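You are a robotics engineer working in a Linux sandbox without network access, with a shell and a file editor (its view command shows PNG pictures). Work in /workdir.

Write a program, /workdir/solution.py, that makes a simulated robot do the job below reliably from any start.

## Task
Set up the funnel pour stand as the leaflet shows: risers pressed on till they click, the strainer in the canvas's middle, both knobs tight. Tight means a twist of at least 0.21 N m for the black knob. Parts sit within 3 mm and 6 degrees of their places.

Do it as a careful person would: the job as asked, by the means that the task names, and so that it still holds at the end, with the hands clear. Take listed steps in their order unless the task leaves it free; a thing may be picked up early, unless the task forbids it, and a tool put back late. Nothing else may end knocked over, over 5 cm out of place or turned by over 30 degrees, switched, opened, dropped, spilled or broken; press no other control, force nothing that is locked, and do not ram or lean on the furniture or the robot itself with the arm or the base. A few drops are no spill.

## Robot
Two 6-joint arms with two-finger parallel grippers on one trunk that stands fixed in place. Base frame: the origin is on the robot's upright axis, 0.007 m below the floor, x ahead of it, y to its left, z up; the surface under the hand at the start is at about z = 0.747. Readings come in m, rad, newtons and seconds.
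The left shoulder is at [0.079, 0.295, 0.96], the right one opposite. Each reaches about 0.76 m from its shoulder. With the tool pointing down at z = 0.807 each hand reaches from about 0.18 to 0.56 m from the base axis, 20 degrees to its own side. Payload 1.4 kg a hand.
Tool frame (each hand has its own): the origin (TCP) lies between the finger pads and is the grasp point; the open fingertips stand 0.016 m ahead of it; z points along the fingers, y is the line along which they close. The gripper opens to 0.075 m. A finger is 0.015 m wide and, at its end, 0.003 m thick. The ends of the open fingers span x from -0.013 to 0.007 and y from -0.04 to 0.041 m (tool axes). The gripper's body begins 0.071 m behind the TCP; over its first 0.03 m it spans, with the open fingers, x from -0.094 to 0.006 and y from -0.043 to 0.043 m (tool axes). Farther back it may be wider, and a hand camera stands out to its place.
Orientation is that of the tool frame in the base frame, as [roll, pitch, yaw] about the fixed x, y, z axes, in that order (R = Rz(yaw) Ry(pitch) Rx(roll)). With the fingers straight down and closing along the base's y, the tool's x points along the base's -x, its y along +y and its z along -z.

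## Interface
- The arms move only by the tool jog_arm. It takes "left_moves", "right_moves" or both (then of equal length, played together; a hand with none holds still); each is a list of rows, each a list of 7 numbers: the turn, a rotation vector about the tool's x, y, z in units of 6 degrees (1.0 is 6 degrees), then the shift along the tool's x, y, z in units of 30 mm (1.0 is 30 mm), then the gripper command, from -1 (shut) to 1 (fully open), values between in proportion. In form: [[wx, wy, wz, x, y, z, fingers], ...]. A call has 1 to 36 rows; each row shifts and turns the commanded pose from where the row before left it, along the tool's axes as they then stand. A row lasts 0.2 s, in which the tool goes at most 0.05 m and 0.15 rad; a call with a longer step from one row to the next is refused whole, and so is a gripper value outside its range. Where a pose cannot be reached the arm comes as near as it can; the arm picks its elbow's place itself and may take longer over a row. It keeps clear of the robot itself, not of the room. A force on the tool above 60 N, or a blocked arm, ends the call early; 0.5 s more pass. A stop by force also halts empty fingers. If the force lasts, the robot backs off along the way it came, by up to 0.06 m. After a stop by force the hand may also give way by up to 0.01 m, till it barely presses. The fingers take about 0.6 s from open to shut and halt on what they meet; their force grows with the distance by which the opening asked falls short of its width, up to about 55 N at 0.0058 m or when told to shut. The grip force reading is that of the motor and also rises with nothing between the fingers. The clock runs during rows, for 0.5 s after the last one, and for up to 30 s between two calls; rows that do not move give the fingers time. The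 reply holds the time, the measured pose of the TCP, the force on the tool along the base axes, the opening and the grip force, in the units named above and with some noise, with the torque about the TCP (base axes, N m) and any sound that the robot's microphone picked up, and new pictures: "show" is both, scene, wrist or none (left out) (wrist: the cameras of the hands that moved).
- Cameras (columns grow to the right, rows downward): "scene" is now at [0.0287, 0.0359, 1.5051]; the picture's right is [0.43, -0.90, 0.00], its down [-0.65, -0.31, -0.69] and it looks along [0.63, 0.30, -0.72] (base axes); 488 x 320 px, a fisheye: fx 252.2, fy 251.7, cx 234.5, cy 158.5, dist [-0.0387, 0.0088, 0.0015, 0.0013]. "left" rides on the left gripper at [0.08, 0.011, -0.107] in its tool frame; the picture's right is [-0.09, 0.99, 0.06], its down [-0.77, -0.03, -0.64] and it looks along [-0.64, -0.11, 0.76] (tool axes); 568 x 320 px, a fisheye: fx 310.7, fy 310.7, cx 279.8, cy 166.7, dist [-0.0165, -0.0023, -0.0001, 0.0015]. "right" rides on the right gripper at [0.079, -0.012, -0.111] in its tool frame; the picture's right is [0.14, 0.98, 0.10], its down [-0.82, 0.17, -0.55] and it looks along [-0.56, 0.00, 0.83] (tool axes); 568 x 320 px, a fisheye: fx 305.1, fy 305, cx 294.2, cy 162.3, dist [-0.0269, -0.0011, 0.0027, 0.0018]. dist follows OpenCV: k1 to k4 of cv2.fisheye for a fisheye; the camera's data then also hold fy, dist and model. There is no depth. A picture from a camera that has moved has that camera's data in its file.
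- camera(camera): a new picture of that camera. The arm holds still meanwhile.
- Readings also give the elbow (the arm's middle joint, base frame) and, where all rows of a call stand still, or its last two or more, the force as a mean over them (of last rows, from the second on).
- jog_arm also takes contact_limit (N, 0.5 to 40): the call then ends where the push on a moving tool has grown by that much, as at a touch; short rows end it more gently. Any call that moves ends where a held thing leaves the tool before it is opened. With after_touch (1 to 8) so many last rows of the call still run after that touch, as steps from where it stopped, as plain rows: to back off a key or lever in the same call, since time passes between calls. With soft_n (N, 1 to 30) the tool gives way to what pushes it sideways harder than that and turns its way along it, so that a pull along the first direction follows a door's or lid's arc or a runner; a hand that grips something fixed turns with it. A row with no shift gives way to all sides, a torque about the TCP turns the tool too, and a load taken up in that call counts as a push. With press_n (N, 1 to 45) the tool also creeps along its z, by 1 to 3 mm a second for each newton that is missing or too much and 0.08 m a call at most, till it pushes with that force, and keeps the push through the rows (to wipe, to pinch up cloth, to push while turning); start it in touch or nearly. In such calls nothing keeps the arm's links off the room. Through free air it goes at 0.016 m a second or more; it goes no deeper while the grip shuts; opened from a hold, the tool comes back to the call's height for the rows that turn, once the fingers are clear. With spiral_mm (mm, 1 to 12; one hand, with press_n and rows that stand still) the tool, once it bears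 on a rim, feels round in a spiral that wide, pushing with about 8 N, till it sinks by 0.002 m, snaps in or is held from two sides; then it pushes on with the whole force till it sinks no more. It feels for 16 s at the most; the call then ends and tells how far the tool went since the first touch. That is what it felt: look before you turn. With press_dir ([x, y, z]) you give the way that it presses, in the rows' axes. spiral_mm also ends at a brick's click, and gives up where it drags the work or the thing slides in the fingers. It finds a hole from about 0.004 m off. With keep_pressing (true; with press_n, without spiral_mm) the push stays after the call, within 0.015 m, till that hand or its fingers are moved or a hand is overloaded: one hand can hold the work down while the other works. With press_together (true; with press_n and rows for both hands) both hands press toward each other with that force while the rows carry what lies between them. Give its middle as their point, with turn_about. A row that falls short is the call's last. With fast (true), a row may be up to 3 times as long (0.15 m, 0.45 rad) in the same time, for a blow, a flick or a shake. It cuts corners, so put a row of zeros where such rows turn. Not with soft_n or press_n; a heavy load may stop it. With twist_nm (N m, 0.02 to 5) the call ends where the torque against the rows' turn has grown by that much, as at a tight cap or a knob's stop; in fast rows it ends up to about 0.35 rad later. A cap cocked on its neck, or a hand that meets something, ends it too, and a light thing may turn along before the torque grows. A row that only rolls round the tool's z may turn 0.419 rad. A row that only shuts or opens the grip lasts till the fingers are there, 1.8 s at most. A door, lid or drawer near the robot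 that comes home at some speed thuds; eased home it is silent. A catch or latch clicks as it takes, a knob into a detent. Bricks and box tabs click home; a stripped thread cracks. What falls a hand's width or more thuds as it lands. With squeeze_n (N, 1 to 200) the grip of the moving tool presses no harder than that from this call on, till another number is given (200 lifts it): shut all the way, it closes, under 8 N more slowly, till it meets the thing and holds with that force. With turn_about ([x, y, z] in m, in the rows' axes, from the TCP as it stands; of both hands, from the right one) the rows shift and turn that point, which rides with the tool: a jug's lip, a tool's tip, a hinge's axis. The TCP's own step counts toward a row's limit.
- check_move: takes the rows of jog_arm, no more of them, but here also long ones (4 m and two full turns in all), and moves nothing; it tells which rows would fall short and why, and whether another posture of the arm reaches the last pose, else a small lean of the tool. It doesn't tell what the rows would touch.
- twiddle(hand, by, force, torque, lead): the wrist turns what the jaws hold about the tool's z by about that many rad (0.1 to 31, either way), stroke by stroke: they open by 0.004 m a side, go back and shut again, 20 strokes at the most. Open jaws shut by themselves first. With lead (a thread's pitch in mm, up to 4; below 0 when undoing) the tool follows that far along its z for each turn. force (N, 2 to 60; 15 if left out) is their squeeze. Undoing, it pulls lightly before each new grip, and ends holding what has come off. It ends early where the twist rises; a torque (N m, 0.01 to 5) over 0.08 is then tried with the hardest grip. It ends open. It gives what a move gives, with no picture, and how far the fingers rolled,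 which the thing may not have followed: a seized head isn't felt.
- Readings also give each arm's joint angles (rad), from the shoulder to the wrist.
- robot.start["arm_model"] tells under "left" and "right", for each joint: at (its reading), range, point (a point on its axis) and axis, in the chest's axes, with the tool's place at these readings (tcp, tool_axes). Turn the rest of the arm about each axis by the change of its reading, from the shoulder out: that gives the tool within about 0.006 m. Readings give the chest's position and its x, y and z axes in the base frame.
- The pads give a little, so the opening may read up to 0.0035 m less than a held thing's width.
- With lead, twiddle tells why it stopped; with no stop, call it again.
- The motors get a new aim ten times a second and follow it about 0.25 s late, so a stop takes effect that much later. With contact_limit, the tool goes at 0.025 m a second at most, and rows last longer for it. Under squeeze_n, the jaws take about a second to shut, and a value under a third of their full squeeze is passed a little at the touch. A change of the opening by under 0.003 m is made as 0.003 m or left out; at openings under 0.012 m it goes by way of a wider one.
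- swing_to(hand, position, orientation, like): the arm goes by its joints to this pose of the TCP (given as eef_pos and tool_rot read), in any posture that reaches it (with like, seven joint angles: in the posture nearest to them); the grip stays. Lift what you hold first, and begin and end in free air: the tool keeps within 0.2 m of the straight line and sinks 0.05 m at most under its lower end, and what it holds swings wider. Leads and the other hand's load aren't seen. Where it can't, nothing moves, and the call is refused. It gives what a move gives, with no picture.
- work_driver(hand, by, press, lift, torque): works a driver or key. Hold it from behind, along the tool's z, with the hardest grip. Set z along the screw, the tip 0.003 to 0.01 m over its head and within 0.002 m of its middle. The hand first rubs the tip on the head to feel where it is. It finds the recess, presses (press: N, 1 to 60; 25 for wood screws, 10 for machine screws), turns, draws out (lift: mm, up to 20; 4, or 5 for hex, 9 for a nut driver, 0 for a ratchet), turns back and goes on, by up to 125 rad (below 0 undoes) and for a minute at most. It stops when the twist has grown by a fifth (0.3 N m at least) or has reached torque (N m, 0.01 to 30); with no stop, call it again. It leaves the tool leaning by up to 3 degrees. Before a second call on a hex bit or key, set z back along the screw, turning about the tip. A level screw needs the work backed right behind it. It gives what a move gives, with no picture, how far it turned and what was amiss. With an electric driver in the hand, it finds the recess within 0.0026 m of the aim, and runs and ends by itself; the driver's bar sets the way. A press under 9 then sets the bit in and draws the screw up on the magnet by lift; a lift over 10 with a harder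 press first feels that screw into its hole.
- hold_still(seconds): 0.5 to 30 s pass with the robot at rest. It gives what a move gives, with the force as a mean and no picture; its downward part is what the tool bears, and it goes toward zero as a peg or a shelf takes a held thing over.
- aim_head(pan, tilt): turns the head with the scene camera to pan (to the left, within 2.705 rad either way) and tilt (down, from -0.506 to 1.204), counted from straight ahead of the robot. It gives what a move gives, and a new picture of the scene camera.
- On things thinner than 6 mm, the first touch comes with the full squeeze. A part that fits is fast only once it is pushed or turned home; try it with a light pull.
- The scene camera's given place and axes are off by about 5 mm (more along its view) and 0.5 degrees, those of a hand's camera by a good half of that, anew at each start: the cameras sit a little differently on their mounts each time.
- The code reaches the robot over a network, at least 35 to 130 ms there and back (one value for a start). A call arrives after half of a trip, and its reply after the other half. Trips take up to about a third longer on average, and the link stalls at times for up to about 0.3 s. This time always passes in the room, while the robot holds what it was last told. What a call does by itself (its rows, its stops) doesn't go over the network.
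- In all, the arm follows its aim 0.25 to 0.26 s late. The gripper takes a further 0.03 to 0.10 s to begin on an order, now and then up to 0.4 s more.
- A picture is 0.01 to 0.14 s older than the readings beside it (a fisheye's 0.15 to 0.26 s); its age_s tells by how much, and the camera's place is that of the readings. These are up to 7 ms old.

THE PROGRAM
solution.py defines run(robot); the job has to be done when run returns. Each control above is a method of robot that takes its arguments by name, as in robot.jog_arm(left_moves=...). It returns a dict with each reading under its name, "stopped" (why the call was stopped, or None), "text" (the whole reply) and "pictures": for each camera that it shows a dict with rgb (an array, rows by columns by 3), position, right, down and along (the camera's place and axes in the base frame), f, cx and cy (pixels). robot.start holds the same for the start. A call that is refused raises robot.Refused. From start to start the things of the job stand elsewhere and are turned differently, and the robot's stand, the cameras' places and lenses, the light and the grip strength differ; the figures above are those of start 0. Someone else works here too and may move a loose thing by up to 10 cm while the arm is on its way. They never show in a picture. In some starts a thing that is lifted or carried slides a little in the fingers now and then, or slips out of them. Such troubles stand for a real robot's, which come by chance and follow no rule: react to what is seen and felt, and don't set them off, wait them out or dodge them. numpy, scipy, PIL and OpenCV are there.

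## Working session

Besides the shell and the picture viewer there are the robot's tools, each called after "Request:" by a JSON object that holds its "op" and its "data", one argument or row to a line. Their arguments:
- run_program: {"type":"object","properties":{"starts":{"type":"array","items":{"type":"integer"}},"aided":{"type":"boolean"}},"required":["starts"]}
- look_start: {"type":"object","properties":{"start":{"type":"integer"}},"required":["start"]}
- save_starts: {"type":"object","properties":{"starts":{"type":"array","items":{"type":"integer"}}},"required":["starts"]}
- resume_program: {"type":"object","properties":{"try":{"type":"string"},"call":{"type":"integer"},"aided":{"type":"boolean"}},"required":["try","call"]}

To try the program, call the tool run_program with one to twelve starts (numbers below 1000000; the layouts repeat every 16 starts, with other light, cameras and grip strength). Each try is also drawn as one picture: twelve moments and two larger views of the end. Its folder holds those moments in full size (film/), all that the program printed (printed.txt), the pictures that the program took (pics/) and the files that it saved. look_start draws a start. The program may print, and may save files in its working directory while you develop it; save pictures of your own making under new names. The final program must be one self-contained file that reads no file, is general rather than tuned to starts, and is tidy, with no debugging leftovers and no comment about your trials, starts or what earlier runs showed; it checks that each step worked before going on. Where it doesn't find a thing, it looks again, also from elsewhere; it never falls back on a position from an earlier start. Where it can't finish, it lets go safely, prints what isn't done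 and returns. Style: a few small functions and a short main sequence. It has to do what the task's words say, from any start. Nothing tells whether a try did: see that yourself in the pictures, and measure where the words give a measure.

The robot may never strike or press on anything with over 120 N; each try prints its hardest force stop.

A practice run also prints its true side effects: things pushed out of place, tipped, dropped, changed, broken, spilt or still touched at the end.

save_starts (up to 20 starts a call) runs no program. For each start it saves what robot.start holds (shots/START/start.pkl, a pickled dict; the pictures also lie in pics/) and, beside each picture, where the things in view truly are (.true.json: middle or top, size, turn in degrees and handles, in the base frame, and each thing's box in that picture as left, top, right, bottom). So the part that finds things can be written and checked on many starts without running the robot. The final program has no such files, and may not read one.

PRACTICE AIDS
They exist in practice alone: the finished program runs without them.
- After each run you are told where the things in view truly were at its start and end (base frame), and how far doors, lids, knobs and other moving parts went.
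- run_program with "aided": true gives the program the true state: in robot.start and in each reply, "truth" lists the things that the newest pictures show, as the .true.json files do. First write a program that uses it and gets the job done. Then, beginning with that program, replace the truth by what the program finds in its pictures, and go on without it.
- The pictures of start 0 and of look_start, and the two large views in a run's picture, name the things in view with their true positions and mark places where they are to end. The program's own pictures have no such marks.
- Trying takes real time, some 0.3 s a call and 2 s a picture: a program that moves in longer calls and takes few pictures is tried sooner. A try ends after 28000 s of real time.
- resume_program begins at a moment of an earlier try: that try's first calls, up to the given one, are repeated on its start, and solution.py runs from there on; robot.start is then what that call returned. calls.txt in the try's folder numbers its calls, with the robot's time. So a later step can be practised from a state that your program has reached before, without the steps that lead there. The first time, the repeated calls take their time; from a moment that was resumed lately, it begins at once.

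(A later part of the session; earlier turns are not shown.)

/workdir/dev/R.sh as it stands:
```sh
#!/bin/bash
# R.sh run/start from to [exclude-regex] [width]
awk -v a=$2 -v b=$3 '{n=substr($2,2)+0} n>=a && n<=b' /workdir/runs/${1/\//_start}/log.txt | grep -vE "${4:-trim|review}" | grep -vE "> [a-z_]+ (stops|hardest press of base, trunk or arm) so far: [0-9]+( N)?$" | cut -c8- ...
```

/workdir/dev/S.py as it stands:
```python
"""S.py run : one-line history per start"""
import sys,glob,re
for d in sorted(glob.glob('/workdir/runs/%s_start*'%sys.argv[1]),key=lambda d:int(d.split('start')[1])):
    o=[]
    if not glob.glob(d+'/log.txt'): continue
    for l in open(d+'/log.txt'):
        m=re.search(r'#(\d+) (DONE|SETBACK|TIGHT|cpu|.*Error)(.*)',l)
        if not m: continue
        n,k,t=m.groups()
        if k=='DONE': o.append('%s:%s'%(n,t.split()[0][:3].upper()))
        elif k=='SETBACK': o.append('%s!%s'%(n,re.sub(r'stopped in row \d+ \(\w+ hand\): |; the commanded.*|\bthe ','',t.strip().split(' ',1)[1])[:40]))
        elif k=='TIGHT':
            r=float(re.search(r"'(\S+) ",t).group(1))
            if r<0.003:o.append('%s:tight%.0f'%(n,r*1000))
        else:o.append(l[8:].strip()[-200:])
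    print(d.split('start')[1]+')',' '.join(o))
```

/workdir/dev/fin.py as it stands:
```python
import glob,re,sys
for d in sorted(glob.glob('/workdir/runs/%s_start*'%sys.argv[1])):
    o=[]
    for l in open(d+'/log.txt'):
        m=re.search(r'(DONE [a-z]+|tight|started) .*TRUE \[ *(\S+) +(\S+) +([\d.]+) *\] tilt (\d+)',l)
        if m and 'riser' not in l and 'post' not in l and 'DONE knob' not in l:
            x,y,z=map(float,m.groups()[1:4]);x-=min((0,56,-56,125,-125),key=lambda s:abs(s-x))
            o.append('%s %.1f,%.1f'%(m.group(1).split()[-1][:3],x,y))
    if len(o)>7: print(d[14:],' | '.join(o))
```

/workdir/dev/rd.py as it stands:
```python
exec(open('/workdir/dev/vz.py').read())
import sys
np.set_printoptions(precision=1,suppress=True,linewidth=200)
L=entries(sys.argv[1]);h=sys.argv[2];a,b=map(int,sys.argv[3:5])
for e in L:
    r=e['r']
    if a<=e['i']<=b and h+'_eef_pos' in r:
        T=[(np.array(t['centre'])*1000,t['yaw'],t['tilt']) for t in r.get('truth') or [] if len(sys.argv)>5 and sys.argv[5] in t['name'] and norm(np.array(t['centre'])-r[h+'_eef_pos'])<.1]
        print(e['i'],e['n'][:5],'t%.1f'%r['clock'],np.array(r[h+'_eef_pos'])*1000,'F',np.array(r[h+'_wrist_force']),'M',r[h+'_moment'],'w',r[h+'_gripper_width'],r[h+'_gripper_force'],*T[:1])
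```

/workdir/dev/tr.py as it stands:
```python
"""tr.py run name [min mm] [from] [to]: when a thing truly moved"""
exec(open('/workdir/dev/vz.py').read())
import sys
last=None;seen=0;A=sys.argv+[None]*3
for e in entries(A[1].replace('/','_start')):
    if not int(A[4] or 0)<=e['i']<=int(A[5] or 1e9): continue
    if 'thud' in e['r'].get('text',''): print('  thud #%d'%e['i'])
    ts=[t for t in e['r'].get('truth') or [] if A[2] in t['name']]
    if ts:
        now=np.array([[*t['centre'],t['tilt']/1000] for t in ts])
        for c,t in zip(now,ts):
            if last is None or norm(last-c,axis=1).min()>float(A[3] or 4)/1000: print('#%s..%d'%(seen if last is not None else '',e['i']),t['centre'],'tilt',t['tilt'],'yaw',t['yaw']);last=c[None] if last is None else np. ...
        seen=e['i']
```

Request:
{"op": "run_program", "data": {
  "starts": [100,101,102,103,104,105,106,107,108,109,110,111],
  "aided": true
}}

```text
start 100: the program ran to its end; ended at 3217 s after 1807 calls; force stops 0; side effects: none; picture: runs/067_start100/film.png
truly, at the start (base frame, m): drip pan middle [0.543, -0.017, 0.75], turned 83.0 degrees; primed canvas middle [0.704, 0.252, 0.778], turned -161.0 degrees; pink strainer middle [0.307, -0.466, 0.746], turned -124.0 degrees; square post middle [0.363, 0.271, 0.743], turned 63.0 degrees; square post middle [0.486, 0.334, 0.743], turned 70.0 degrees; oak bridge middle [0.376, -0.089, 0.752], turned -78.0 degrees; purple funnel middle [0.624, -0.238, 0.766], turned -16.0 degrees; white funnel middle [0.467, -0.29, 0.766], turned 77.0 degrees; teal funnel middle [0.694, -0.446, 0.766], turned -32.0 degrees; yellow riser middle [0.34, -0.362, 0.748], turned -14.0 degrees; yellow riser middle [0.375, -0.471, 0.748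], turned 127.0 degrees; yellow riser middle [0.649, -0.344, 0.748], turned -115.0 degrees; yellow riser middle [0.363, -0.271, 0.748], turned -116.0 degrees; black knob middle [0.457, -0.21, 0.741], turned 65.0 degrees; black knob middle [0.42, -0.352, 0.741], turned 145.0 degrees; wooden trestle middle [0.373, -0.072, 0.74], turned -85.0 degrees
truly, at the end (base frame, m): drip pan middle [0.545, -0.015, 0.75], turned 82.0 degrees; primed canvas middle [0.545, -0.015, 0.78], turned 173.0 degrees; pink strainer middle [0.545, -0.014, 0.801], turned -68.0 degrees; square post middle [0.528, -0.139, 0.812], turned 80.0 degrees; square post middle [0.562, 0.108, 0.812], turned -11.0 degrees; oak bridge middle [0.545, -0.016, 0.871], turned -97.0 degrees; purple funnel middle [0.537, -0.072, 0.881], turned -125.0 degrees; white funnel middle [0.546, -0.015, 0.881], turned 77.0 degrees; teal funnel middle [0.552, 0.04, 0.881], turned 26.0 degrees; black knob middle [0.528, -0.139, 0.884], turned -136.0 degrees; black knob middle [0.562, 0.108, 0.884], turned 154.0 degrees
The stand is set up.

start 101: the program ran to its end; ended at 2930 s after 1702 calls; force stops 0; side effects: none; picture: runs/067_start101/film.png
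truly, at the start (base frame, m): drip pan middle [0.45, 0.048, 0.752], turned -83.0 degrees; primed canvas middle [0.511, 0.386, 0.78], turned 164.0 degrees; pink strainer middle [0.346, -0.363, 0.748], turned -39.0 degrees; square post middle [0.224, 0.36, 0.745], turned 76.0 degrees; square post middle [0.348, 0.323, 0.745], turned 47.0 degrees; oak bridge middle [0.276, 0.05, 0.754], turned 94.0 degrees; purple funnel middle [0.252, -0.397, 0.768], turned -138.0 degrees; white funnel middle [0.224, -0.216, 0.768], turned 18.0 degrees; teal funnel middle [0.581, -0.231, 0.768], turned 170.0 degrees; yellow riser middle [0.332, -0.298, 0.75], turned 49.0 degrees; yellow riser middle [0.204, -0.013, 0.75], turned 64.0 degrees; yellow riser middle [0.203, -0.306, 0.75], turned -150.0 degrees; yellow riser middle [0.331, -0.167, 0.75], turned 153.0 degrees; black knob middle [0.257, -0.141, 0.743], turned -47.0 degrees; black knob middle [0.193, -0.105, 0.743], turned 54.0 degrees; wooden trestle middle [0.273, 0.068, 0.742], turned -91.0 degrees
truly, at the end (base frame, m): drip pan middle [0.45, 0.048, 0.752], turned -83.0 degrees; primed canvas middle [0.45, 0.048, 0.783], turned 96.0 degrees; pink strainer middle [0.449, 0.048, 0.804], turned 162.0 degrees; square post middle [0.435, 0.172, 0.814], turned -86.0 degrees; square post middle [0.465, -0.076, 0.814], turned 94.0 degrees; oak bridge middle [0.451, 0.048, 0.873], turned 97.0 degrees; purple funnel middle [0.443, 0.104, 0.883], turned 116.0 degrees; white funnel middle [0.451, 0.049, 0.883], turned -21.0 degrees; teal funnel middle [0.458, -0.007, 0.883], turned -172.0 degrees; black knob middle [0.465, -0.076, 0.886], turned 70.0 degrees; black knob middle [0.435, 0.172, 0.886], turned 4.0 degrees;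 wooden rest middle [0.499, 0.376, 0.76], turned -104.0 degrees; white box lid flap middle [0.334, 0.86, 0.736], turned to 0.0 degrees (shut 90.0, open 0.0)
truly, parts that move: white box lid flap turns from 90 (shut) to 0 (open) degrees: 0 at the start, 0 to 0 on the way, 0 at the end
The stand is set up.

start 102: the program ran to its end; ended at 3362 s after 1912 calls; force stops 0; side effects: none; picture: runs/067_start102/film.png
truly, at the start (base frame, m): drip pan middle [0.497, 0.251, 0.755], turned -73.0 degrees; primed canvas middle [0.429, 0.474, 0.783], turned 162.0 degrees; pink strainer middle [0.337, 0.158, 0.751], turned 151.0 degrees; square post middle [0.255, 0.431, 0.748], turned 124.0 degrees; square post middle [0.328, 0.46, 0.748], turned 106.0 degrees; oak bridge middle [0.242, 0.217, 0.757], turned 96.0 degrees; purple funnel middle [0.432, -0.133, 0.771], turned 145.0 degrees; white funnel middle [0.303, -0.143, 0.771], turned 90.0 degrees; teal funnel middle [0.319, 0.26, 0.771], turned -114.0 degrees; yellow riser middle [0.498, -0.251, 0.753], turned -39.0 degrees; yellow riser middle [0.269, 0.014, 0.753], turned -21.0 degrees; yellow riser middle [0.345, -0.058, 0.753], turned 179.0 degrees; yellow riser middle [0.645, -0.116, 0.753], turned 124.0 degrees; black knob middle [0.346, -0.215, 0.746], turned 56.0 degrees; black knob middle [0.627, -0.218, 0.746], turned 22.0 degrees; wooden trestle middle [0.23, 0.219, 0.745], turned -82.0 degrees
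truly, at the end (base frame, m): drip pan middle [0.496, 0.262, 0.755], turned -72.0 degrees; primed canvas middle [0.496, 0.262, 0.785], turned 108.0 degrees; pink strainer middle [0.497, 0.263, 0.806], turned 2.0 degrees; square post middle [0.457, 0.38, 0.817], turned -73.0 degrees; square post middle [0.534, 0.143, 0.817], turned -74.0 degrees; oak bridge middle [0.497, 0.261, 0.876], turned 108.0 degrees; purple funnel middle [0.48, 0.316, 0.886], turned 134.0 degrees; white funnel middle [0.498, 0.261, 0.886], turned 152.0 degrees; teal funnel middle [0.514, 0.208, 0.886], turned 141.0 degrees; black knob middle [0.534, 0.143, 0.889], turned -136.0 degrees; black knob middle [0.458, 0.38, 0.889], turned 111.0 degrees; wooden rest middle [0.421, 0.478, 0.763], turned -84.0 degrees; wooden trestle middle [0.23, 0.219, 0.745], turned -82.0 degrees
The stand is set up.

start 103: the program ran to its end; ended at 3329 s after 1930 calls; force stops 0; side effects: none; picture: runs/067_start103/film.png
truly, at the start (base frame, m): drip pan middle [0.558, -0.061, 0.757], turned -79.0 degrees; primed canvas middle [0.666, 0.205, 0.785], turned 89.0 degrees; pink strainer middle [0.35, -0.337, 0.753], turned -108.0 degrees; square post middle [0.418, 0.196, 0.75], turned 93.0 degrees; square post middle [0.531, 0.243, 0.75], turned 71.0 degrees; oak bridge middle [0.373, -0.093, 0.759], turned 96.0 degrees; purple funnel middle [0.516, -0.508, 0.773], turned -156.0 degrees; white funnel middle [0.726, -0.514, 0.773], turned 167.0 degrees; teal funnel middle [0.513, -0.421, 0.773], turned 135.0 degrees; yellow riser middle [0.485, -0.35, 0.755], turned 63.0 degrees; yellow riser middle [0.418, -0.521, 0.755], turned -104.0 degrees; yellow riser middle [0.69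, -0.257, 0.755], turned 108.0 degrees; yellow riser middle [0.44, -0.25, 0.755], turned -90.0 degrees; black knob middle [0.762, -0.432, 0.748], turned -148.0 degrees; black knob middle [0.426, -0.336, 0.748], turned -18.0 degrees; wooden trestle middle [0.365, -0.104, 0.747], turned -95.0 degrees
truly, at the end (base frame, m): drip pan middle [0.558, -0.061, 0.757], turned -79.0 degrees; primed canvas middle [0.559, -0.061, 0.787], turned 101.0 degrees; pink strainer middle [0.559, -0.061, 0.808], turned 150.0 degrees; square post middle [0.581, -0.183, 0.819], turned 8.0 degrees; square post middle [0.535, 0.062, 0.819], turned -82.0 degrees; oak bridge middle [0.559, -0.06, 0.878], turned 101.0 degrees; purple funnel middle [0.548, -0.005, 0.888], turned -172.0 degrees; white funnel middle [0.559, -0.059, 0.888], turned -110.0 degrees; teal funnel middle [0.569, -0.114, 0.888], turned -54.0 degrees; black knob middle [0.535, 0.062, 0.891], turned -74.0 degrees; black knob middle [0.582, -0.183, 0.891], turned 2.0 degrees
The stand is set up.

start 104: the program ran to its end; ended at 2992 s after 1669 calls; force stops 0; side effects: none; picture: runs/067_start104/film.png
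truly, at the start (base frame, m): drip pan middle [0.538, -0.104, 0.761], turned -88.0 degrees; primed canvas middle [0.577, 0.169, 0.789], turned 61.0 degrees; pink strainer middle [0.262, -0.434, 0.757], turned -8.0 degrees; square post middle [0.345, 0.198, 0.754], turned 72.0 degrees; square post middle [0.454, 0.172, 0.754], turned 44.0 degrees; oak bridge middle [0.36, -0.025, 0.763], turned 90.0 degrees; purple funnel middle [0.635, -0.41, 0.777], turned -163.0 degrees; white funnel middle [0.329, -0.442, 0.777], turned -25.0 degrees; teal funnel middle [0.433, -0.563, 0.777], turned 68.0 degrees; yellow riser middle [0.463, -0.305, 0.759], turned -171.0 degrees; yellow riser middle [0.317, -0.326, 0.759], turned -103.0 degrees; yellow riser middle [0.297, -0.228, 0.759], turned -160.0 degrees; yellow riser middle [0.38, -0.499, 0.759], turned -92.0 degrees; black knob middle [0.267, -0.532, 0.752], turned -85.0 degrees; black knob middle [0.615, -0.476, 0.752], turned -141.0 degrees; wooden trestle middle [0.367, -0.044, 0.751], turned -88.0 degrees
truly, at the end (base frame, m): drip pan middle [0.531, -0.102, 0.761], turned -89.0 degrees; primed canvas middle [0.532, -0.102, 0.791], turned 91.0 degrees; pink strainer middle [0.532, -0.101, 0.812], turned -107.0 degrees; square post middle [0.533, -0.227, 0.823], turned 88.0 degrees; square post middle [0.53, 0.023, 0.823], turned -92.0 degrees; oak bridge middle [0.531, -0.102, 0.882], turned 91.0 degrees; purple funnel middle [0.53, -0.046, 0.892], turned -112.0 degrees; white funnel middle [0.532, -0.101, 0.892], turned 21.0 degrees; teal funnel middle [0.532, -0.158, 0.892], turned -172.0 degrees; yellow riser middle [0.574, -0.144, 0.772], turned -36.0 degrees; yellow riser middle [0.49, -0.145, 0.772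], turned 11.0 degrees; yellow riser middle [0.489, -0.061, 0.772], turned -90.0 degrees; black knob middle [0.533, -0.227, 0.895], turned 136.0 degrees; black knob middle [0.529, 0.023, 0.895], turned -36.0 degrees; white box right lid wing middle [0.422, 0.805, 0.745], turned to 0.0 degrees (shut 90.0, open 0.0)
truly, parts that move: white box right lid wing turns from 90 (shut) to 0 (open) degrees: 0 at the start, 0 to 0 on the way, 0 at the end
The stand is set up.

start 105: the program ran to its end; ended at 3979 s after 2235 calls; force stops 0; side effects: none; picture: runs/067_start105/film.png
truly, at the start (base frame, m): drip pan middle [0.556, 0.032, 0.762], turned -74.0 degrees; primed canvas middle [0.593, 0.34, 0.79], turned -156.0 degrees; pink strainer middle [0.401, -0.441, 0.758], turned -81.0 degrees; square post middle [0.463, 0.3, 0.755], turned 87.0 degrees; square post middle [0.395, 0.299, 0.755], turned 107.0 degrees; oak bridge middle [0.347, 0.065, 0.764], turned 103.0 degrees; purple funnel middle [0.358, -0.301, 0.778], turned -23.0 degrees; white funnel middle [0.51, -0.436, 0.778], turned 74.0 degrees; teal funnel middle [0.362, -0.221, 0.778], turned -125.0 degrees; yellow riser middle [0.351, -0.408, 0.76], turned -69.0 degrees; yellow riser middle [0.675, -0.197, 0.76], turned -55.0 degrees; yellow riser middle [0.512, -0.225, 0.76], turned -174.0 degrees; yellow riser middle [0.434, -0.305, 0.76], turned -136.0 degrees; black knob middle [0.682, -0.4, 0.753], turned 32.0 degrees; black knob middle [0.392, -0.132, 0.753], turned -111.0 degrees; wooden trestle middle [0.368, 0.067, 0.752], turned -65.0 degrees
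truly, at the end (base frame, m): drip pan middle [0.557, -0.009, 0.762], turned -92.0 degrees; primed canvas middle [0.557, -0.009, 0.792], turned 179.0 degrees; pink strainer middle [0.555, -0.009, 0.813], turned 160.0 degrees; square post middle [0.561, 0.116, 0.824], turned -94.0 degrees; square post middle [0.552, -0.134, 0.824], turned -5.0 degrees; oak bridge middle [0.557, -0.009, 0.883], turned 88.0 degrees; purple funnel middle [0.56, 0.047, 0.893], turned -166.0 degrees; white funnel middle [0.557, -0.009, 0.893], turned 170.0 degrees; teal funnel middle [0.555, -0.064, 0.893], turned 37.0 degrees; black knob middle [0.561, 0.116, 0.896], turned -157.0 degrees; black knob middle [0.552, -0.134, 0.896], turned 29.0 degrees; white box lid flap middle [0.358, 0.829, 0.746], turned to 0.0 degrees (shut 90.0, open 0.0)
truly, parts that move: white box lid flap turns from 90 (shut) to 0 (open) degrees: 0 at the start, 0 to 0 on the way, 0 at the end
The stand is set up.

start 106: the program ran to its end; ended at 3680 s after 2054 calls; force stops 0; side effects: none; picture: runs/067_start106/film.png
truly, at the start (base frame, m): drip pan middle [0.562, 0.045, 0.763], turned -77.0 degrees; primed canvas middle [0.524, 0.308, 0.791], turned 154.0 degrees; pink strainer middle [0.361, -0.388, 0.759], turned 162.0 degrees; square post middle [0.293, 0.295, 0.756], turned 88.0 degrees; square post middle [0.372, 0.342, 0.756], turned 78.0 degrees; oak bridge middle [0.34, 0.035, 0.765], turned 102.0 degrees; purple funnel middle [0.467, -0.296, 0.779], turned 180.0 degrees; white funnel middle [0.479, -0.376, 0.779], turned -49.0 degrees; teal funnel middle [0.704, -0.355, 0.779], turned 154.0 degrees; yellow riser middle [0.67, -0.213, 0.761], turned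 55.0 degrees; yellow riser middle [0.351, -0.223, 0.761], turned -176.0 degrees; yellow riser middle [0.458, -0.206, 0.761], turned -100.0 degrees; yellow riser middle [0.412, -0.24, 0.761], turned 44.0 degrees; black knob middle [0.533, -0.382, 0.754], turned -92.0 degrees; black knob middle [0.775, -0.248, 0.754], turned 174.0 degrees; wooden trestle middle [0.328, 0.023, 0.753], turned -93.0 degrees
truly, at the end (base frame, m): drip pan middle [0.563, 0.045, 0.763], turned -77.0 degrees; primed canvas middle [0.562, 0.045, 0.793], turned 103.0 degrees; pink strainer middle [0.562, 0.046, 0.814], turned 131.0 degrees; square post middle [0.535, 0.167, 0.825], turned -80.0 degrees; square post middle [0.591, -0.077, 0.825], turned 11.0 degrees; oak bridge middle [0.562, 0.045, 0.884], turned 103.0 degrees; purple funnel middle [0.551, 0.1, 0.894], turned -75.0 degrees; white funnel middle [0.563, 0.046, 0.894], turned 74.0 degrees; teal funnel middle [0.575, -0.009, 0.894], turned -150.0 degrees; black knob middle [0.591, -0.077, 0.897], turned 115.0 degrees; black knob middle [0.535, 0.167, 0.897], turned -26.0 degrees; white box lid flap middle [0.332, 0.824, 0.747], turned to 0.0 degrees (shut 90.0, open 0.0)
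truly, parts that move: white box lid flap turns from 90 (shut) to 0 (open) degrees: 0 at the start, 0 to 0 on the way, 0 at the end; white box right lid wing turns from 90 (shut) to 0 (open) degrees: 0 at the start, 0 to 0 on the way, 0 at the end
The stand is set up.

start 107: the program ran to its end; ended at 2872 s after 1669 calls; force stops 0; side effects: none; picture: runs/067_start107/film.png
truly, at the start (base frame, m): drip pan middle [0.4, 0.108, 0.748], turned -87.0 degrees; primed canvas middle [0.421, 0.383, 0.776], turned -73.0 degrees; pink strainer middle [0.608, -0.076, 0.744], turned 9.0 degrees; square post middle [0.271, 0.455, 0.741], turned 95.0 degrees; square post middle [0.339, 0.372, 0.741], turned 67.0 degrees; oak bridge middle [0.249, 0.152, 0.75], turned 96.0 degrees; purple funnel middle [0.684, -0.239, 0.764], turned 61.0 degrees; white funnel middle [0.597, -0.271, 0.764], turned 69.0 degrees; teal funnel middle [0.391, -0.309, 0.764], turned 156.0 degrees; yellow riser middle [0.227, -0.249, 0.746], turned 167.0 degrees; yellow riser middle [0.354, -0.215, 0.746], turned -54.0 degrees; yellow riser middle [0.3, -0.267, 0.746], turned -93.0 degrees; yellow riser middle [0.578, -0.141, 0.746], turned 125.0 degrees; black knob middle [0.375, -0.124, 0.739], turned 169.0 degrees; black knob middle [0.265, -0.145, 0.739], turned -38.0 degrees; wooden trestle middle [0.25, 0.158, 0.738], turned -85.0 degrees
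truly, at the end (base frame, m): drip pan middle [0.4, 0.108, 0.748], turned -87.0 degrees; primed canvas middle [0.4, 0.108, 0.778], turned -87.0 degrees; pink strainer middle [0.401, 0.108, 0.799], turned 7.0 degrees; square post middle [0.394, 0.233, 0.81], turned -89.0 degrees; square post middle [0.406, -0.016, 0.81], turned 91.0 degrees; oak bridge middle [0.401, 0.108, 0.869], turned 93.0 degrees; purple funnel middle [0.399, 0.163, 0.879], turned 94.0 degrees; white funnel middle [0.401, 0.108, 0.879], turned -123.0 degrees; teal funnel middle [0.404, 0.053, 0.879], turned -158.0 degrees; black knob middle [0.394, 0.233, 0.882], turned -62.0 degrees; black knob middle [0.406, -0.016, 0.882], turned -17.0 degrees; wooden rest middle [0.419, 0.384, 0.756], turned -78.0 degrees
The stand is set up.

start 108: the program ran to its end; ended at 3186 s after 1841 calls; force stops 0; side effects: none; picture: runs/067_start108/film.png
truly, at the start (base frame, m): drip pan middle [0.555, -0.069, 0.765], turned -90.0 degrees; primed canvas middle [0.568, 0.187, 0.793], turned 110.0 degrees; pink strainer middle [0.723, -0.341, 0.76], turned -39.0 degrees; square post middle [0.401, 0.225, 0.758], turned 85.0 degrees; square post middle [0.463, 0.251, 0.758], turned 97.0 degrees; oak bridge middle [0.389, -0.007, 0.767], turned -98.0 degrees; purple funnel middle [0.499, -0.51, 0.781], turned 8.0 degrees; white funnel middle [0.307, -0.472, 0.781], turned 80.0 degrees; teal funnel middle [0.308, -0.154, 0.781], turned 167.0 degrees; yellow riser middle [0.311, -0.221, 0.763], turned -10.0 degrees; yellow riser middle [0.378, -0.285, 0.763], turned -85.0 degrees; yellow riser middle [0.474, -0.365, 0.763], turned -48.0 degrees; yellow riser middle [0.641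, -0.519, 0.763], turned -57.0 degrees; black knob middle [0.466, -0.28, 0.756], turned -63.0 degrees; black knob middle [0.312, -0.371, 0.756], turned 144.0 degrees; wooden rest middle [0.568, 0.187, 0.773], turned -101.0 degrees
truly, at the end (base frame, m): drip pan middle [0.555, -0.069, 0.765], turned -90.0 degrees; primed canvas middle [0.555, -0.07, 0.795], turned 91.0 degrees; pink strainer middle [0.556, -0.069, 0.816], turned 73.0 degrees; square post middle [0.554, -0.194, 0.827], turned 89.0 degrees; square post middle [0.554, 0.055, 0.827], turned -90.0 degrees; oak bridge middle [0.554, -0.069, 0.886], turned -90.0 degrees; purple funnel middle [0.555, -0.013, 0.896], turned -63.0 degrees; white funnel middle [0.555, -0.069, 0.896], turned 141.0 degrees; teal funnel middle [0.554, -0.124, 0.896], turned -14.0 degrees; yellow riser middle [0.513, -0.111, 0.776], turned -154.0 degrees; yellow riser middle [0.597, -0.111, 0.776], turned 138.0 degrees; black knob middle [0.553, 0.055, 0.899], turned -54.0 degrees; black knob middle [0.554, -0.194, 0.899], turned 15.0 degrees
The stand is set up.

start 109: the program ran to its end; ended at 2909 s after 1626 calls; force stops 0; side effects: none; picture: runs/067_start109/film.png
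truly, at the start (base frame, m): drip pan middle [0.454, 0.026, 0.753], turned 90.0 degrees; primed canvas middle [0.447, 0.299, 0.781], turned 157.0 degrees; pink strainer middle [0.417, -0.364, 0.748], turned -3.0 degrees; square post middle [0.235, 0.307, 0.746], turned 90.0 degrees; square post middle [0.324, 0.354, 0.746], turned 51.0 degrees; oak bridge middle [0.282, 0.082, 0.755], turned 82.0 degrees; purple funnel middle [0.234, -0.371, 0.769], turned -70.0 degrees; white funnel middle [0.282, -0.45, 0.769], turned -6.0 degrees; teal funnel middle [0.588, -0.267, 0.769], turned 159.0 degrees; yellow riser middle [0.381, -0.259, 0.751], turned 99.0 degrees; yellow riser middle [0.231, -0.295, 0.751], turned 11.0 degrees; yellow riser middle [0.605, -0.168, 0.751], turned -114.0 degrees; yellow riser middle [0.249, -0.199, 0.751], turned 29.0 degrees; black knob middle [0.287, -0.364, 0.744], turned -8.0 degrees; black knob middle [0.296, -0.178, 0.744], turned 123.0 degrees; wooden trestle middle [0.296, 0.075, 0.743], turned -90.0 degrees
truly, at the end (base frame, m): drip pan middle [0.45, 0.026, 0.753], turned 90.0 degrees; primed canvas middle [0.45, 0.025, 0.782], turned 89.0 degrees; pink strainer middle [0.45, 0.027, 0.803], turned -126.0 degrees; square post middle [0.45, 0.15, 0.815], turned -92.0 degrees; square post middle [0.45, -0.099, 0.815], turned 88.0 degrees; oak bridge middle [0.45, 0.025, 0.874], turned 90.0 degrees; purple funnel middle [0.45, -0.03, 0.884], turned 15.0 degrees; white funnel middle [0.45, 0.026, 0.884], turned -6.0 degrees; teal funnel middle [0.45, 0.082, 0.884], turned 156.0 degrees; black knob middle [0.45, 0.15, 0.887], turned -94.0 degrees; black knob middle [0.449, -0.099, 0.887], turned 168.0 degrees; white box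 lid flap middle [0.369, 0.835, 0.737], turned to 0.0 degrees (shut 90.0, open 0.0)
truly, parts that move: white box lid flap turns from 90 (shut) to 0 (open) degrees: 0 at the start, 0 to 0 on the way, 0 at the end
The stand is set up.

start 110: the program ran to its end; ended at 2859 s after 1589 calls; force stops 0; side effects: none; picture: runs/067_start110/film.png
truly, at the start (base frame, m): drip pan middle [0.458, 0.031, 0.751], turned 76.0 degrees; primed canvas middle [0.51, 0.323, 0.779], turned 79.0 degrees; pink strainer middle [0.395, -0.275, 0.746], turned -174.0 degrees; square post middle [0.284, 0.239, 0.744], turned 70.0 degrees; square post middle [0.392, 0.333, 0.744], turned 83.0 degrees; oak bridge middle [0.281, -0.003, 0.753], turned 99.0 degrees; purple funnel middle [0.636, -0.226, 0.767], turned 1.0 degrees; white funnel middle [0.523, -0.379, 0.767], turned -164.0 degrees; teal funnel middle [0.383, -0.184, 0.767], turned -177.0 degrees; yellow riser middle [0.237, -0.297, 0.749], turned -103.0 degrees; yellow riser middle [0.267, -0.408, 0.749], turned -25.0 degrees; yellow riser middle [0.213, -0.203, 0.749], turned 113.0 degrees; yellow riser middle [0.348, -0.378, 0.749], turned -20.0 degrees; black knob middle [0.213, -0.345, 0.742], turned 131.0 degrees; black knob middle [0.585, -0.33, 0.742], turned -145.0 degrees; wooden trestle middle [0.274, -0.018, 0.741], turned -83.0 degrees
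truly, at the end (base frame, m): drip pan middle [0.458, 0.031, 0.751], turned 76.0 degrees; primed canvas middle [0.458, 0.031, 0.78], turned -14.0 degrees; pink strainer middle [0.458, 0.032, 0.801], turned -152.0 degrees; square post middle [0.428, -0.091, 0.812], turned -16.0 degrees; square post middle [0.488, 0.152, 0.812], turned -106.0 degrees; oak bridge middle [0.457, 0.03, 0.872], turned 76.0 degrees; purple funnel middle [0.445, -0.024, 0.882], turned 72.0 degrees; white funnel middle [0.458, 0.031, 0.882], turned -92.0 degrees; teal funnel middle [0.472, 0.085, 0.882], turned 61.0 degrees; black knob middle [0.488, 0.152, 0.885], turned 29.0 degrees; black knob middle [0.428, -0.091, 0.885], turned -6.0 degrees
truly, parts that move: white box lid flap turns from 90 (shut) to 0 (open) degrees: 0 at the start, 0 to 0 on the way, 0 at the end
The stand is set up.

start 111: the program ran to its end; ended at 3117 s after 1694 calls; force stops 0; side effects: none; picture: runs/067_start111/film.png
truly, at the start (base frame, m): drip pan middle [0.47, 0.082, 0.76], turned -97.0 degrees; primed canvas middle [0.441, 0.348, 0.788], turned -98.0 degrees; pink strainer middle [0.633, -0.049, 0.756], turned -64.0 degrees; square post middle [0.259, 0.31, 0.753], turned 86.0 degrees; square post middle [0.305, 0.296, 0.753], turned 95.0 degrees; oak bridge middle [0.296, 0.061, 0.762], turned 83.0 degrees; purple funnel middle [0.607, -0.219, 0.776], turned -94.0 degrees; white funnel middle [0.498, -0.13, 0.776], turned -71.0 degrees; teal funnel middle [0.555, -0.403, 0.776], turned -118.0 degrees; yellow riser middle [0.433, -0.154, 0.758], turned -157.0 degrees; yellow riser middle [0.27, -0.382, 0.758], turned -130.0 degrees; yellow riser middle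 [0.645, -0.334, 0.758], turned 93.0 degrees; yellow riser middle [0.442, -0.335, 0.758], turned -156.0 degrees; black knob middle [0.355, -0.256, 0.751], turned -59.0 degrees; black knob middle [0.36, -0.327, 0.751], turned -3.0 degrees; wooden trestle middle [0.282, 0.061, 0.75], turned -90.0 degrees
truly, at the end (base frame, m): drip pan middle [0.466, 0.082, 0.76], turned -97.0 degrees; primed canvas middle [0.467, 0.083, 0.79], turned 173.0 degrees; pink strainer middle [0.466, 0.082, 0.811], turned -49.0 degrees; square post middle [0.451, -0.042, 0.822], turned -98.0 degrees; square post middle [0.481, 0.207, 0.822], turned -98.0 degrees; oak bridge middle [0.467, 0.082, 0.881], turned 83.0 degrees; purple funnel middle [0.474, 0.137, 0.891], turned -52.0 degrees; white funnel middle [0.467, 0.082, 0.891], turned -69.0 degrees; teal funnel middle [0.46, 0.027, 0.891], turned 67.0 degrees; black knob middle [0.452, -0.043, 0.894], turned -2.0 degrees; black knob middle [0.482, 0.207, 0.894], turned -104.0 degrees; wooden rest middle [0.445, 0.333, 0.768], turned -36.0 degrees; white box lid flap middle [0.314, 0.832, 0.744], turned to 0.0 degrees (shut 90.0, open 0.0)
truly, parts that move: white box lid flap turns from 90 (shut) to 0 (open) degrees: 0 at the start, 0 to 0 on the way, 0 at the end
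The stand is set up.
```

```bash
cd /workdir; python3 dev/S.py 067; python3 dev/fin.py 067; python3 dev/tr.py 067/105 "drip pan" 4 | head -30; python3 dev/tr.py 067/102 "drip pan" 3 | head;  python3 dev/tr.py 067/104 "drip pan" 3 | head
```

```text
100) 219:RIS 326:RIS 423:RIS 600:RIS 650:CAN 692:STR 797:POS 888:POS 953:BRI 1081:KNO 1322:KNO 1650:PUR 1720:WHI 1805:TEA 1807 cpu 223 MB 194
101) 234:RIS 323:RIS 449:RIS 571:RIS 612:CAN 667:STR 722:POS 824:POS 881:BRI 969:KNO 1302:KNO 1573:PUR 1638:WHI 1700:TEA 1702 cpu 245 MB 284
102) 263:RIS 418:RIS 558:RIS 711:RIS 731:tight-4 759:tight2 761:CAN 799:STR 929:POS 1022:POS 1027:tight2 1214:BRI 1334:KNO 1552:KNO 1789:PUR 1857:WHI 1910:TEA 1912 cpu 295 MB 237
103) 166:RIS 250:RIS 407:RIS 543:RIS 585:CAN 655:STR 746:POS 818:POS 883:BRI 981:KNO 1471:KNO 1762:PUR 1773!funnel white funnel isn't where it was s 1873:WHI 1928:TEA 1930 cpu 206 MB 234
104) 165:RIS 289:RIS 400:RIS 522:RIS 574:CAN 623:STR 681:POS 755:POS 819:BRI 888:KNO 1295:KNO 1505:PUR 1560:WHI 1667:TEA 1669 cpu 218 MB 198
105) 109!held thing left tool 320:RIS 504:RIS 605!stand isn't where it was seen 717:RIS 857:RIS 890!canvas doesn't leave fingers 920!canvas doesn't leave fingers 962:CAN 1031:STR 1175:POS 1241:POS 1299:BRI 1376:KNO 1659:KNO 1674!knob 1939!funnel purple funnel doesn't get over it 2044:PUR 2144:WHI 2233:TEA 2235 cpu 296 MB 196
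106) 365!riser doesn't go in 407:RIS 506:RIS 595:RIS 707:RIS 750:CAN 802:STR 931:POS 995:POS 1060:BRI 1188:KNO 1496:KNO 1900:PUR 1957:WHI 2052:TEA 2054 cpu 246 MB 224
107) 212:RIS 310:RIS 421:RIS 517:RIS 565:CAN 665:STR 759:POS 829:POS 890:BRI 957:KNO 1302:KNO 1534:PUR 1608:WHI 1667:TEA 1669 cpu 216 MB 195
108) 207:RIS 310:RIS 405:RIS 528:RIS 570:CAN 671:STR 809:POS 877:POS 949:BRI 1034:KNO 1481:KNO 1700:PUR 1761:WHI 1839:TEA 1841 cpu 203 MB 198
109) 179:RIS 274:RIS 446:RIS 486!riser isn't where it was seen 551:RIS 640:CAN 740:STR 836:POS 901:POS 973:BRI 1045:KNO 1258:KNO 1450:PUR 1543:WHI 1624:TEA 1626 cpu 217 MB 203
110) 188:RIS 301:RIS 434:RIS 631:RIS 675:CAN 728:STR 789:POS 918:POS 988:BRI 1106:KNO 1293:KNO 1468:PUR 1529:WHI 1587:TEA 1589 cpu 234 MB 194
111) 192:RIS 287:RIS 384:RIS 525:RIS 606:CAN 665:STR 759:POS 902:POS 965:BRI 1073:KNO 1263:KNO 1530:PUR 1632:WHI 1692:TEA 1694 cpu 217 MB 194
067_start100 can 1.0,0.1 | str 2.0,0.2 | bri 1.1,-0.9 | sta 0.0,-0.8 | tig -0.1,1.8 | tig -0.8,0.3 | pur -1.6,-0.0 | whi 0.1,-1.0 | tea -0.6,0.7
067_start101 can 0.0,0.0 | str 0.0,0.0 | bri 0.0,0.0 | sta -0.1,-0.2 | tig -1.9,0.5 | tig -0.1,-0.2 | pur -0.3,0.9 | whi -0.9,1.1 | tea -0.4,1.2
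067_start102 can -0.6,1.3 | str -0.6,1.3 | bri -0.0,0.0 | sta -2.6,1.2 | tig -0.9,0.9 | tig -1.0,-0.3 | pur -0.3,1.5 | whi 1.3,0.6 | tea 0.9,0.4
067_start103 can 0.2,1.0 | str 0.2,1.0 | bri -0.8,1.2 | sta 0.1,-0.9 | tig -0.9,2.1 | tig -0.9,-0.7 | pur -0.9,0.9 | whi -1.8,1.4 | tea -1.9,0.7
067_start104 can 0.0,0.0 | str -1.0,0.0 | bri 0.0,1.0 | sta -1.0,-0.2 | tig 0.0,0.2 | tig 0.0,-1.2 | pur 0.0,1.0 | whi -1.0,1.0 | tea 0.0,0.0
067_start105 can 0.0,0.0 | str 0.8,-1.2 | bri 0.0,0.0 | sta -1.2,0.3 | tig -0.3,0.7 | tig 0.0,1.4 | pur 0.0,0.0 | whi -0.0,0.0 | tea -1.0,-0.1
067_start106 can -0.0,0.0 | str -1.0,0.2 | bri 1.0,-0.2 | sta 2.3,0.4 | tig -0.2,0.2 | tig 0.2,-0.2 | pur -0.3,0.7 | whi -1.0,0.2 | tea -0.7,-0.5
067_start107 can 0.1,1.0 | str 0.1,1.0 | bri -1.0,0.1 | sta -1.9,-0.4 | tig -1.1,0.6 | tig -0.8,0.5 | pur 1.1,2.9 | whi -0.0,-0.0 | tea -0.9,1.1
067_start108 can 1.0,0.0 | str 0.0,1.0 | bri 0.0,0.0 | sta -1.0,-2.0 | tig 0.0,1.0 | tig 0.0,-1.0 | pur -1.0,1.0 | whi -0.0,1.0 | tea -1.0,-1.0
067_start109 can -1.0,1.0 | str 1.0,1.0 | bri 0.0,-1.0 | sta 1.0,0.0 | tig 0.0,-1.0 | tig 0.0,-0.0 | pur 0.0,-2.0 | whi -0.0,1.0 | tea 0.0,0.0
067_start110 can 0.0,0.0 | str 1.0,0.2 | bri -0.7,-1.2 | sta 0.9,-0.6 | tig -0.6,-0.4 | tig -0.6,1.1 | pur -0.5,-0.7 | whi -0.0,0.0 | tea -0.2,-0.5
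067_start111 can -1.1,0.9 | str -1.0,-0.1 | bri -1.0,-0.1 | sta -0.6,-1.1 | tig 0.0,-0.8 | tig -0.9,-0.3 | pur 0.7,-0.7 | whi -0.4,3.0 | tea -0.7,0.7
#..1 [0.556, 0.032, 0.762] tilt 0 yaw -74.0
#316..317 [0.569, 0.025, 0.762] tilt 0 yaw -75.0
#478..479 [0.617, 0.006, 0.762] tilt 0 yaw -79.0
#479..480 [0.592, 0.015, 0.762] tilt 0 yaw -71.0
#887..888 [0.586, -0.01, 0.762] tilt 0 yaw -76.0
#917..918 [0.552, -0.018, 0.762] tilt 0 yaw -79.0
#1649..1650 [0.544, -0.016, 0.762] tilt 0 yaw -85.0
#1846..1847 [0.557, -0.009, 0.762] tilt 0 yaw -92.0
#..1 [0.497, 0.251, 0.755] tilt 0 yaw -73.0
#750..751 [0.495, 0.262, 0.755] tilt 0 yaw -72.0
#..1 [0.538, -0.104, 0.761] tilt 0 yaw -88.0
#564..565 [0.531, -0.102, 0.761] tilt 0 yaw -90.0
```

```bash
cd /workdir && dev/R.sh 067/105 440 506 "trim|cross|anchor|hold" 220; python3 dev/rd.py 067/105 left 474 486 "drip pan"
```

```text
#458 felt [0. 0. 0.] [0.7 1. 2.1 -24.8 29.4 0.4] TRUE [-40.8 42.9 9.5] tilt 1 yaw 26 ERR [0.1 0.6 1.1]
#458 tapped [0. 0. 0.] [0.7 1. 2.1 -24.8 29.4 0.4] TRUE [-40.8 42.9 9.5] tilt 1 yaw 26 ERR [0.1 0.6 1.1]
#460 slant 0.000
#461 push 6 [-0.4 -0.3 0.4 -28.9 32.7 0.4] [-2.1, -0.1, 4.4] 0.029
#461 slant 0.000
#462 push 12 [-0.4 -0.3 -0.2 -30.3 33.8 0.4] [-4.1, 1.9, 11.7] 0.029
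#462 slant 0.000
#463 push 20 [-3.4 -4. -5.1 -44.5 45.3 0.3] [-3.8, 2.0, 18.7] 0.029
#463 slant 0.000
#464 push 28 [-3.6 -4.4 -9.6 -48.4 48.3 0.2] [-0.6, 0.7, 25.8] 0.029
#465 push 0 [-1.2 -1.4 -0.4 -34. 36.7 0.3] [-4.3, 1.5, -0.1] 0.029
#473 nub 2.635 0.000 TRUE [-40.8 42.9 9.5] tilt 1 yaw 34 ERR [6.9 8.2 3.9]
#473 slant 0.000
#474 push 14 [6.3 5.8 -0.6 0.6 -0.3 -3.2] [-2.9, 2.1, 13.0] 0.000
#474 slant 0.000
#475 push 28 [6.3 4.4 -8.6 -7.9 1.3 -5. ] [-3.1, 0.2, 24.5] 0.000
#475 slant 0.000
#476 push 34 [5.9 3.3 -12.4 -13.1 3.4 -5.7] [-0.5, 0.2, 27.2] 0.000
#476 slant 0.060
#477 push 40 [4.1 1. -16.4 -22.3 10.5 -5.7] [-4.8, 1.6, 34.1] 0.000
#477 slant 0.180
#478 push 45 [7.4 5.1 -14.7 -7.7 -1.2 -5.8] [-3.1, 1.0, 40.8] 0.000
#478 slant 0.300
#479 push 50 [48.6 54.4 -15.4 166.4 -146.5 -9. ] [-2.4, 1.6, 34.8] 0.000
#480 push 0 [23.1 24.7 6.8 67.7 -61.2 -5.9] [4.1, -1.6, -1.6] 0.000
#497 nub -3.287 0.000 TRUE [-42.3 43.1 9.5] tilt 0 yaw 30 ERR [2. 2.2 1. ]
#497 slant 0.000
#498 push 28 [-5.4 -5.2 -7.8 -33.7 40.6 1.3] [2.8, -0.7, 25.3] 0.000
#498 slant 0.040
#499 push 40 [-7.8 -9.2 -17.1 -48.6 48.7 -0. ] [2.6, -0.8, 36.6] 0.000
#499 slant 0.120
#500 push 45 [-7.1 -8.7 -17.4 -47.5 46.7 -0.4] [-9.1, 3.8, 39.2] 0.000
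#500 slant 0.220
#501 > jog_arm heard: snap
#501 push 50 [-4.6 -5.5 -17.5 -37. 38.2 -0.3] [-0.6, 0.5, 44.1] 0.000
#504 DONE riser TRUE [-41.5 42. 8.5] tilt 0 yaw 30 ERR [-0.5 0. -0. ]
#504 SNAP riser
474 jog_a t891.6 [607.7  66.6 801.2] F [-2.9  2.1 13. ] M [0.03, -0.07, 0.0] w 0.0 43.5 (array([569.,  25., 762.]), -74.0, 0)
475 jog_a t893.2 [606.   66.9 791. ] F [-3.1  0.2 24.5] M [-0.04, -0.1, -0.06] w 0.0 43.7 (array([569.,  25., 762.]), -74.0, 0)
476 jog_a t894.4 [605.3  67.2 787.2] F [-0.5  0.2 27.2] M [-0.08, -0.04, -0.01] w 0.0 44.1 (array([569.,  25., 762.]), -74.0, 0)
477 jog_a t895.6 [603.7  67.  785.3] F [-4.8  1.6 34.1] M [-0.04, -0.13, -0.02] w 0.0 43.0 (array([569.,  25., 762.]), -74.0, 0)
478 jog_a t897.4 [606.4  65.  784.9] F [-3.1  1.  40.8] M [-0.14, -0.09, -0.06] w 0.0 43.7 (array([569.,  25., 762.]), -74.0, 0)
479 jog_a t899.3 [655.9  43.3 783.6] F [-2.4  1.6 34.8] M [-0.02, 0.04, -0.02] w 0.0 44.6 (array([617.,   6., 762.]), -79.0, 0)
480 jog_a t902.3 [625.8  57.4 808.6] F [ 4.1 -1.6 -1.6] M [-0.01, -0.05, -0.05] w 0.0 44.1 (array([592.,  15., 762.]), -71.0, 0)
481 jog_a t904.1 [625.4  58.1 807.5] F [ 3.3 -1.8 -1.8] M [0.03, 0.09, -0.02] w 0.0445 0.0 (array([592.,  15., 762.]), -71.0, 0)
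482 jog_a t906.3 [602.7  71.1 820.2] F [ 6.9 -3.3 -2.4] M [-0.09, -0.08, -0.04] w 0.0445 0.1 (array([592.,  15., 762.]), -71.0, 0)
483 jog_a t907.9 [611.   67.7 819.6] F [-5.6  3.1  1.6] M [-0.09, -0.05, -0.03] w 0.0445 0.0 (array([592.,  15., 762.]), -71.0, 0)
484 jog_a t909.3 [598.3  72.8 807.6] F [-9.3  5.   1.5] M [-0.1, -0.06, -0.07] w 0.0445 0.0 (array([592.,  15., 762.]), -71.0, 0)
485 jog_a t911.1 [606.9  67.6 819.4] F [ 0.6 -0.7 -3.2] M [0.04, 0.07, 0.08] w 0.0445 0.0 (array([592.,  15., 762.]), -71.0, 0)
486 jog_a t912.9 [595.   73.5 801.7] F [-4.7  3.   1.7] M [-0.05, 0.0, -0.03] w 0.0445 0.1 (array([592.,  15., 762.]), -71.0, 0)
```

```bash
cd /workdir && dev/R.sh 067/105 878 962 "trim|cross|anchor|hold" 220; dev/R.sh 067/105 1640 1680 "trim|cross|anchor|hold" 200; dev/R.sh 067/105 1836 1850 "trim|cross|anchor|hold" 200
```

```text
#878 line [-3.2 -0.6 35.7 3.9 -5. 13.3]
#881 side 0.638 [-0.3 -1.7 1.6 -10.3 -2.7 -4.2]
#882 line [-1. 2. 16.2 6.5 -5.7 0. ]
#883 down TRUE [0.3 14.6 60.5] tilt 25 yaw -91 ERR [0.4 -2.3 0.2]
#885 hooked TRUE [-1. 13.9 56.5] tilt 24 yaw -91 ERR [1.4 -3.7 0.3] 0.017 [-5.5 -2.1 -6.7] [0. 0.]
#886 hooked TRUE [-2.4 9.1 52.5] tilt 17 yaw -94 ERR [-2.6 -7.9 -6.1] 0.018 [-3.9 -5.4 -7.4] [0. 0.]
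#887 hooked TRUE [-1.3 2.5 46.5] tilt 8 yaw -93 ERR [-1. -14. -15.7] 0.021 [-0.9 -1.7 -3.8] [-2. -1.]
#888 hooked TRUE [0. 0. 46.5] tilt 8 yaw -90 ERR [1.3 -47.6 -15.1] 0.021 [-0.8 1.6 -4.6] [-33. -13.]
#889 hooked TRUE [-0.7 1.2 46.5] tilt 7 yaw -91 ERR [0.1 -49.4 -16.6] 0.021 [0.4 -0.2 -3. ] [-34. -13.]
#890 SETBACK canvas the canvas doesn't leave the fingers
#899 stand 0.586 0.585 [-38.7 -9.2 2.5 -2.1 -3.7 -60.5] True
#900 plan canvas take [inf 0.] put [26.2 26.2] total 26.228 spot 0 arm 1 grip 30 0.000 [0.2 -0.1 -1. ] [0.9 0.2 -0.4] [0.5 -0. 0.8]
#902 watch 5 1 3.980 5.075 -0.497
#905 side 0.605 [-5.9 -1. 8.2 -10. -72.7 -2.9]
#906 line [0.4 2.9 26.5 0.7 -33. -79.2]
#911 side 0.635 [-1.1 0.3 7.6 -9.9 0.4 -7.8]
#912 line [-0.4 -0.6 19.7 -2.1 6.7 5.2]
#913 down TRUE [-1.2 15.8 59.5] tilt 24 yaw -90 ERR [2.6 -3.9 1.1]
#915 hooked TRUE [-0.7 13.6 57.5] tilt 23 yaw -90 ERR [2.8 -3.9 1.1] 0.017 [-4.6 -1.8 -5.6] [0. 0.]
#916 hooked TRUE [-0.5 6.3 54.5] tilt 18 yaw -92 ERR [1.6 -6.6 -3.5] 0.018 [-3.5 -0.7 -10.2] [0. 0.]
#917 hooked TRUE [-2.4 2.7 46.5] tilt 7 yaw -92 ERR [1.1 -12.6 -16.5] 0.019 [-2.6 -1.7 -3.1] [0. 0.]
#918 hooked TRUE [1. -0.2 44.5] tilt 6 yaw -90 ERR [-1.2 -46.5 -16.1] 0.019 [-1.2 0.1 -1.5] [-33. -8.]
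#919 hooked TRUE [1. -0.2 46.5] tilt 8 yaw -90 ERR [-1.7 -46.9 -14.7] 0.019 [-0.5 -0.7 -4.7] [-33. -8.]
#920 SETBACK canvas the canvas doesn't leave the fingers
#929 stand 0.596 0.596 [-30.8 -3.9 0.3 -1.6 -6.6 -56.5] True
#930 plan canvas take [inf 0.] put [27.2 27.2] total 27.239 spot 0 arm 1 grip 30 0.000 [0.2 -0.1 -1. ] [0.8 0.2 -0.5] [0.5 -0. 0.8]
#932 watch 11 0 4.639 4.639 -0.461
#935 side 0.525 [-10.6 2.9 9.1 -26.6 -49.3 -9.6]
#936 line [3. 7.7 28.1 2.5 -29.9 -55.2]
#943 side 0.559 [-5.6 5.2 9.7 -24.9 3.5 -12.4]
#944 line [-4.3 1.3 16.4 3.7 10.4 2.3]
#947 side 0.563 [-6.4 3.8 10.4 -23.3 -3.2 -13.2]
#948 line [1.8 0.3 11.2 -7.4 -16.8 -6. ]
#949 down TRUE [0.3 17.3 66.5] tilt 27 yaw -92 ERR [0.4 -3.2 -4.3]
#951 hooked TRUE [0.5 13.1 62.5] tilt 28 yaw -92 ERR [0.3 -3.6 -2.9] 0.017 [-5. -0.9 -9.2] [0. 0.]
#952 hooked TRUE [-2. 5.5 52.5] tilt 15 yaw -93 ERR [-1.5 -11. -16.3] 0.018 [0.2 -3.2 0.3] [0. 0.]
#953 > jog_arm stopped in row 8 (left hand): the held thing left the tool
#954 hooked TRUE [0. 0. 38.5] tilt 0 yaw -89 ERR [-1.9 -18.6 -21. ] 0.000 [2.1 -1. 4.3] [0. 0.]
#962 check canvas 0.550 0.614 3.026 [-0.8 0.9 -2.1 7.1 -4.5 12.5] TRUE [0. 0. 38.5] tilt 0 yaw -89 ERR [8.3 -14.1 11.5]
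#962 DONE canvas TRUE [0. 0. 38.5] tilt 0 yaw -89 ERR [0. 0. 0.]
#962 SNAP canvas
#1644 stroke 7 [0.25, 0.24, 0.32, 0.34] 0.029 TRUE [-124.7 -0.1 145. ] tilt 1 yaw -67 ERR [-1.1 -1.9 1. ]
#1650 stroke 0 [0.24, 0.32, 0.34, 0.45] 0.029 TRUE [-125.5 -0.1 144. ] tilt 0 yaw -67 ERR [-1.2 1.9 1.6]
#1656 stroke 0 [0.32, 0.34, 0.45, 0.53] 0.029 TRUE [-125.3 0.7 144. ] tilt 0 yaw -67 ERR [-1.7 1.5 4. ]
#1656 tight 4.812 0.130 [0.25, 0.24, 0.32, 0.34, 0.45, 0.53] TRUE [-125.3 0.7 144. ] tilt 0 yaw -67 ERR [-1.7 1.5 4. ]
#1659 DONE knob TRUE [-125.3 -0.3 143. ] tilt 0 yaw -66 ERR [0.3 0.3 1.5]
#1659 SNAP knob
#1664 return 0.330 [30.2 11. 0.2 1. -0.7 -4.4] TRUE [125.3 0.3 148. ] tilt 0 yaw 73 ERR [-0.3 -0.3 -3.5]
#1674 return 0.215 [6.1 -1.4 0.1 -1.2 -1.4 -92.5] TRUE [125.3 0.3 148. ] tilt 0 yaw 73 ERR [-0.3 -0.3 -3.5]
#1674 SETBACK first knob
#1679 stand 0.528 0.402 [-44.7 -13. 0.6 3.7 -1.2 -140.3] True
#1836 stroke 7 [0.16, 0.15, 0.13, 0.13] 0.029 TRUE [124.3 0.3 144. ] tilt 0 yaw -179 ERR [0.5 -1.8 2.9]
#1847 stroke 5 [0.17, 0.3, 0.43, 0.48] 0.029 TRUE [125. 1.4 144. ] tilt 1 yaw 121 ERR [-4.9 -1.7 6. ]
```

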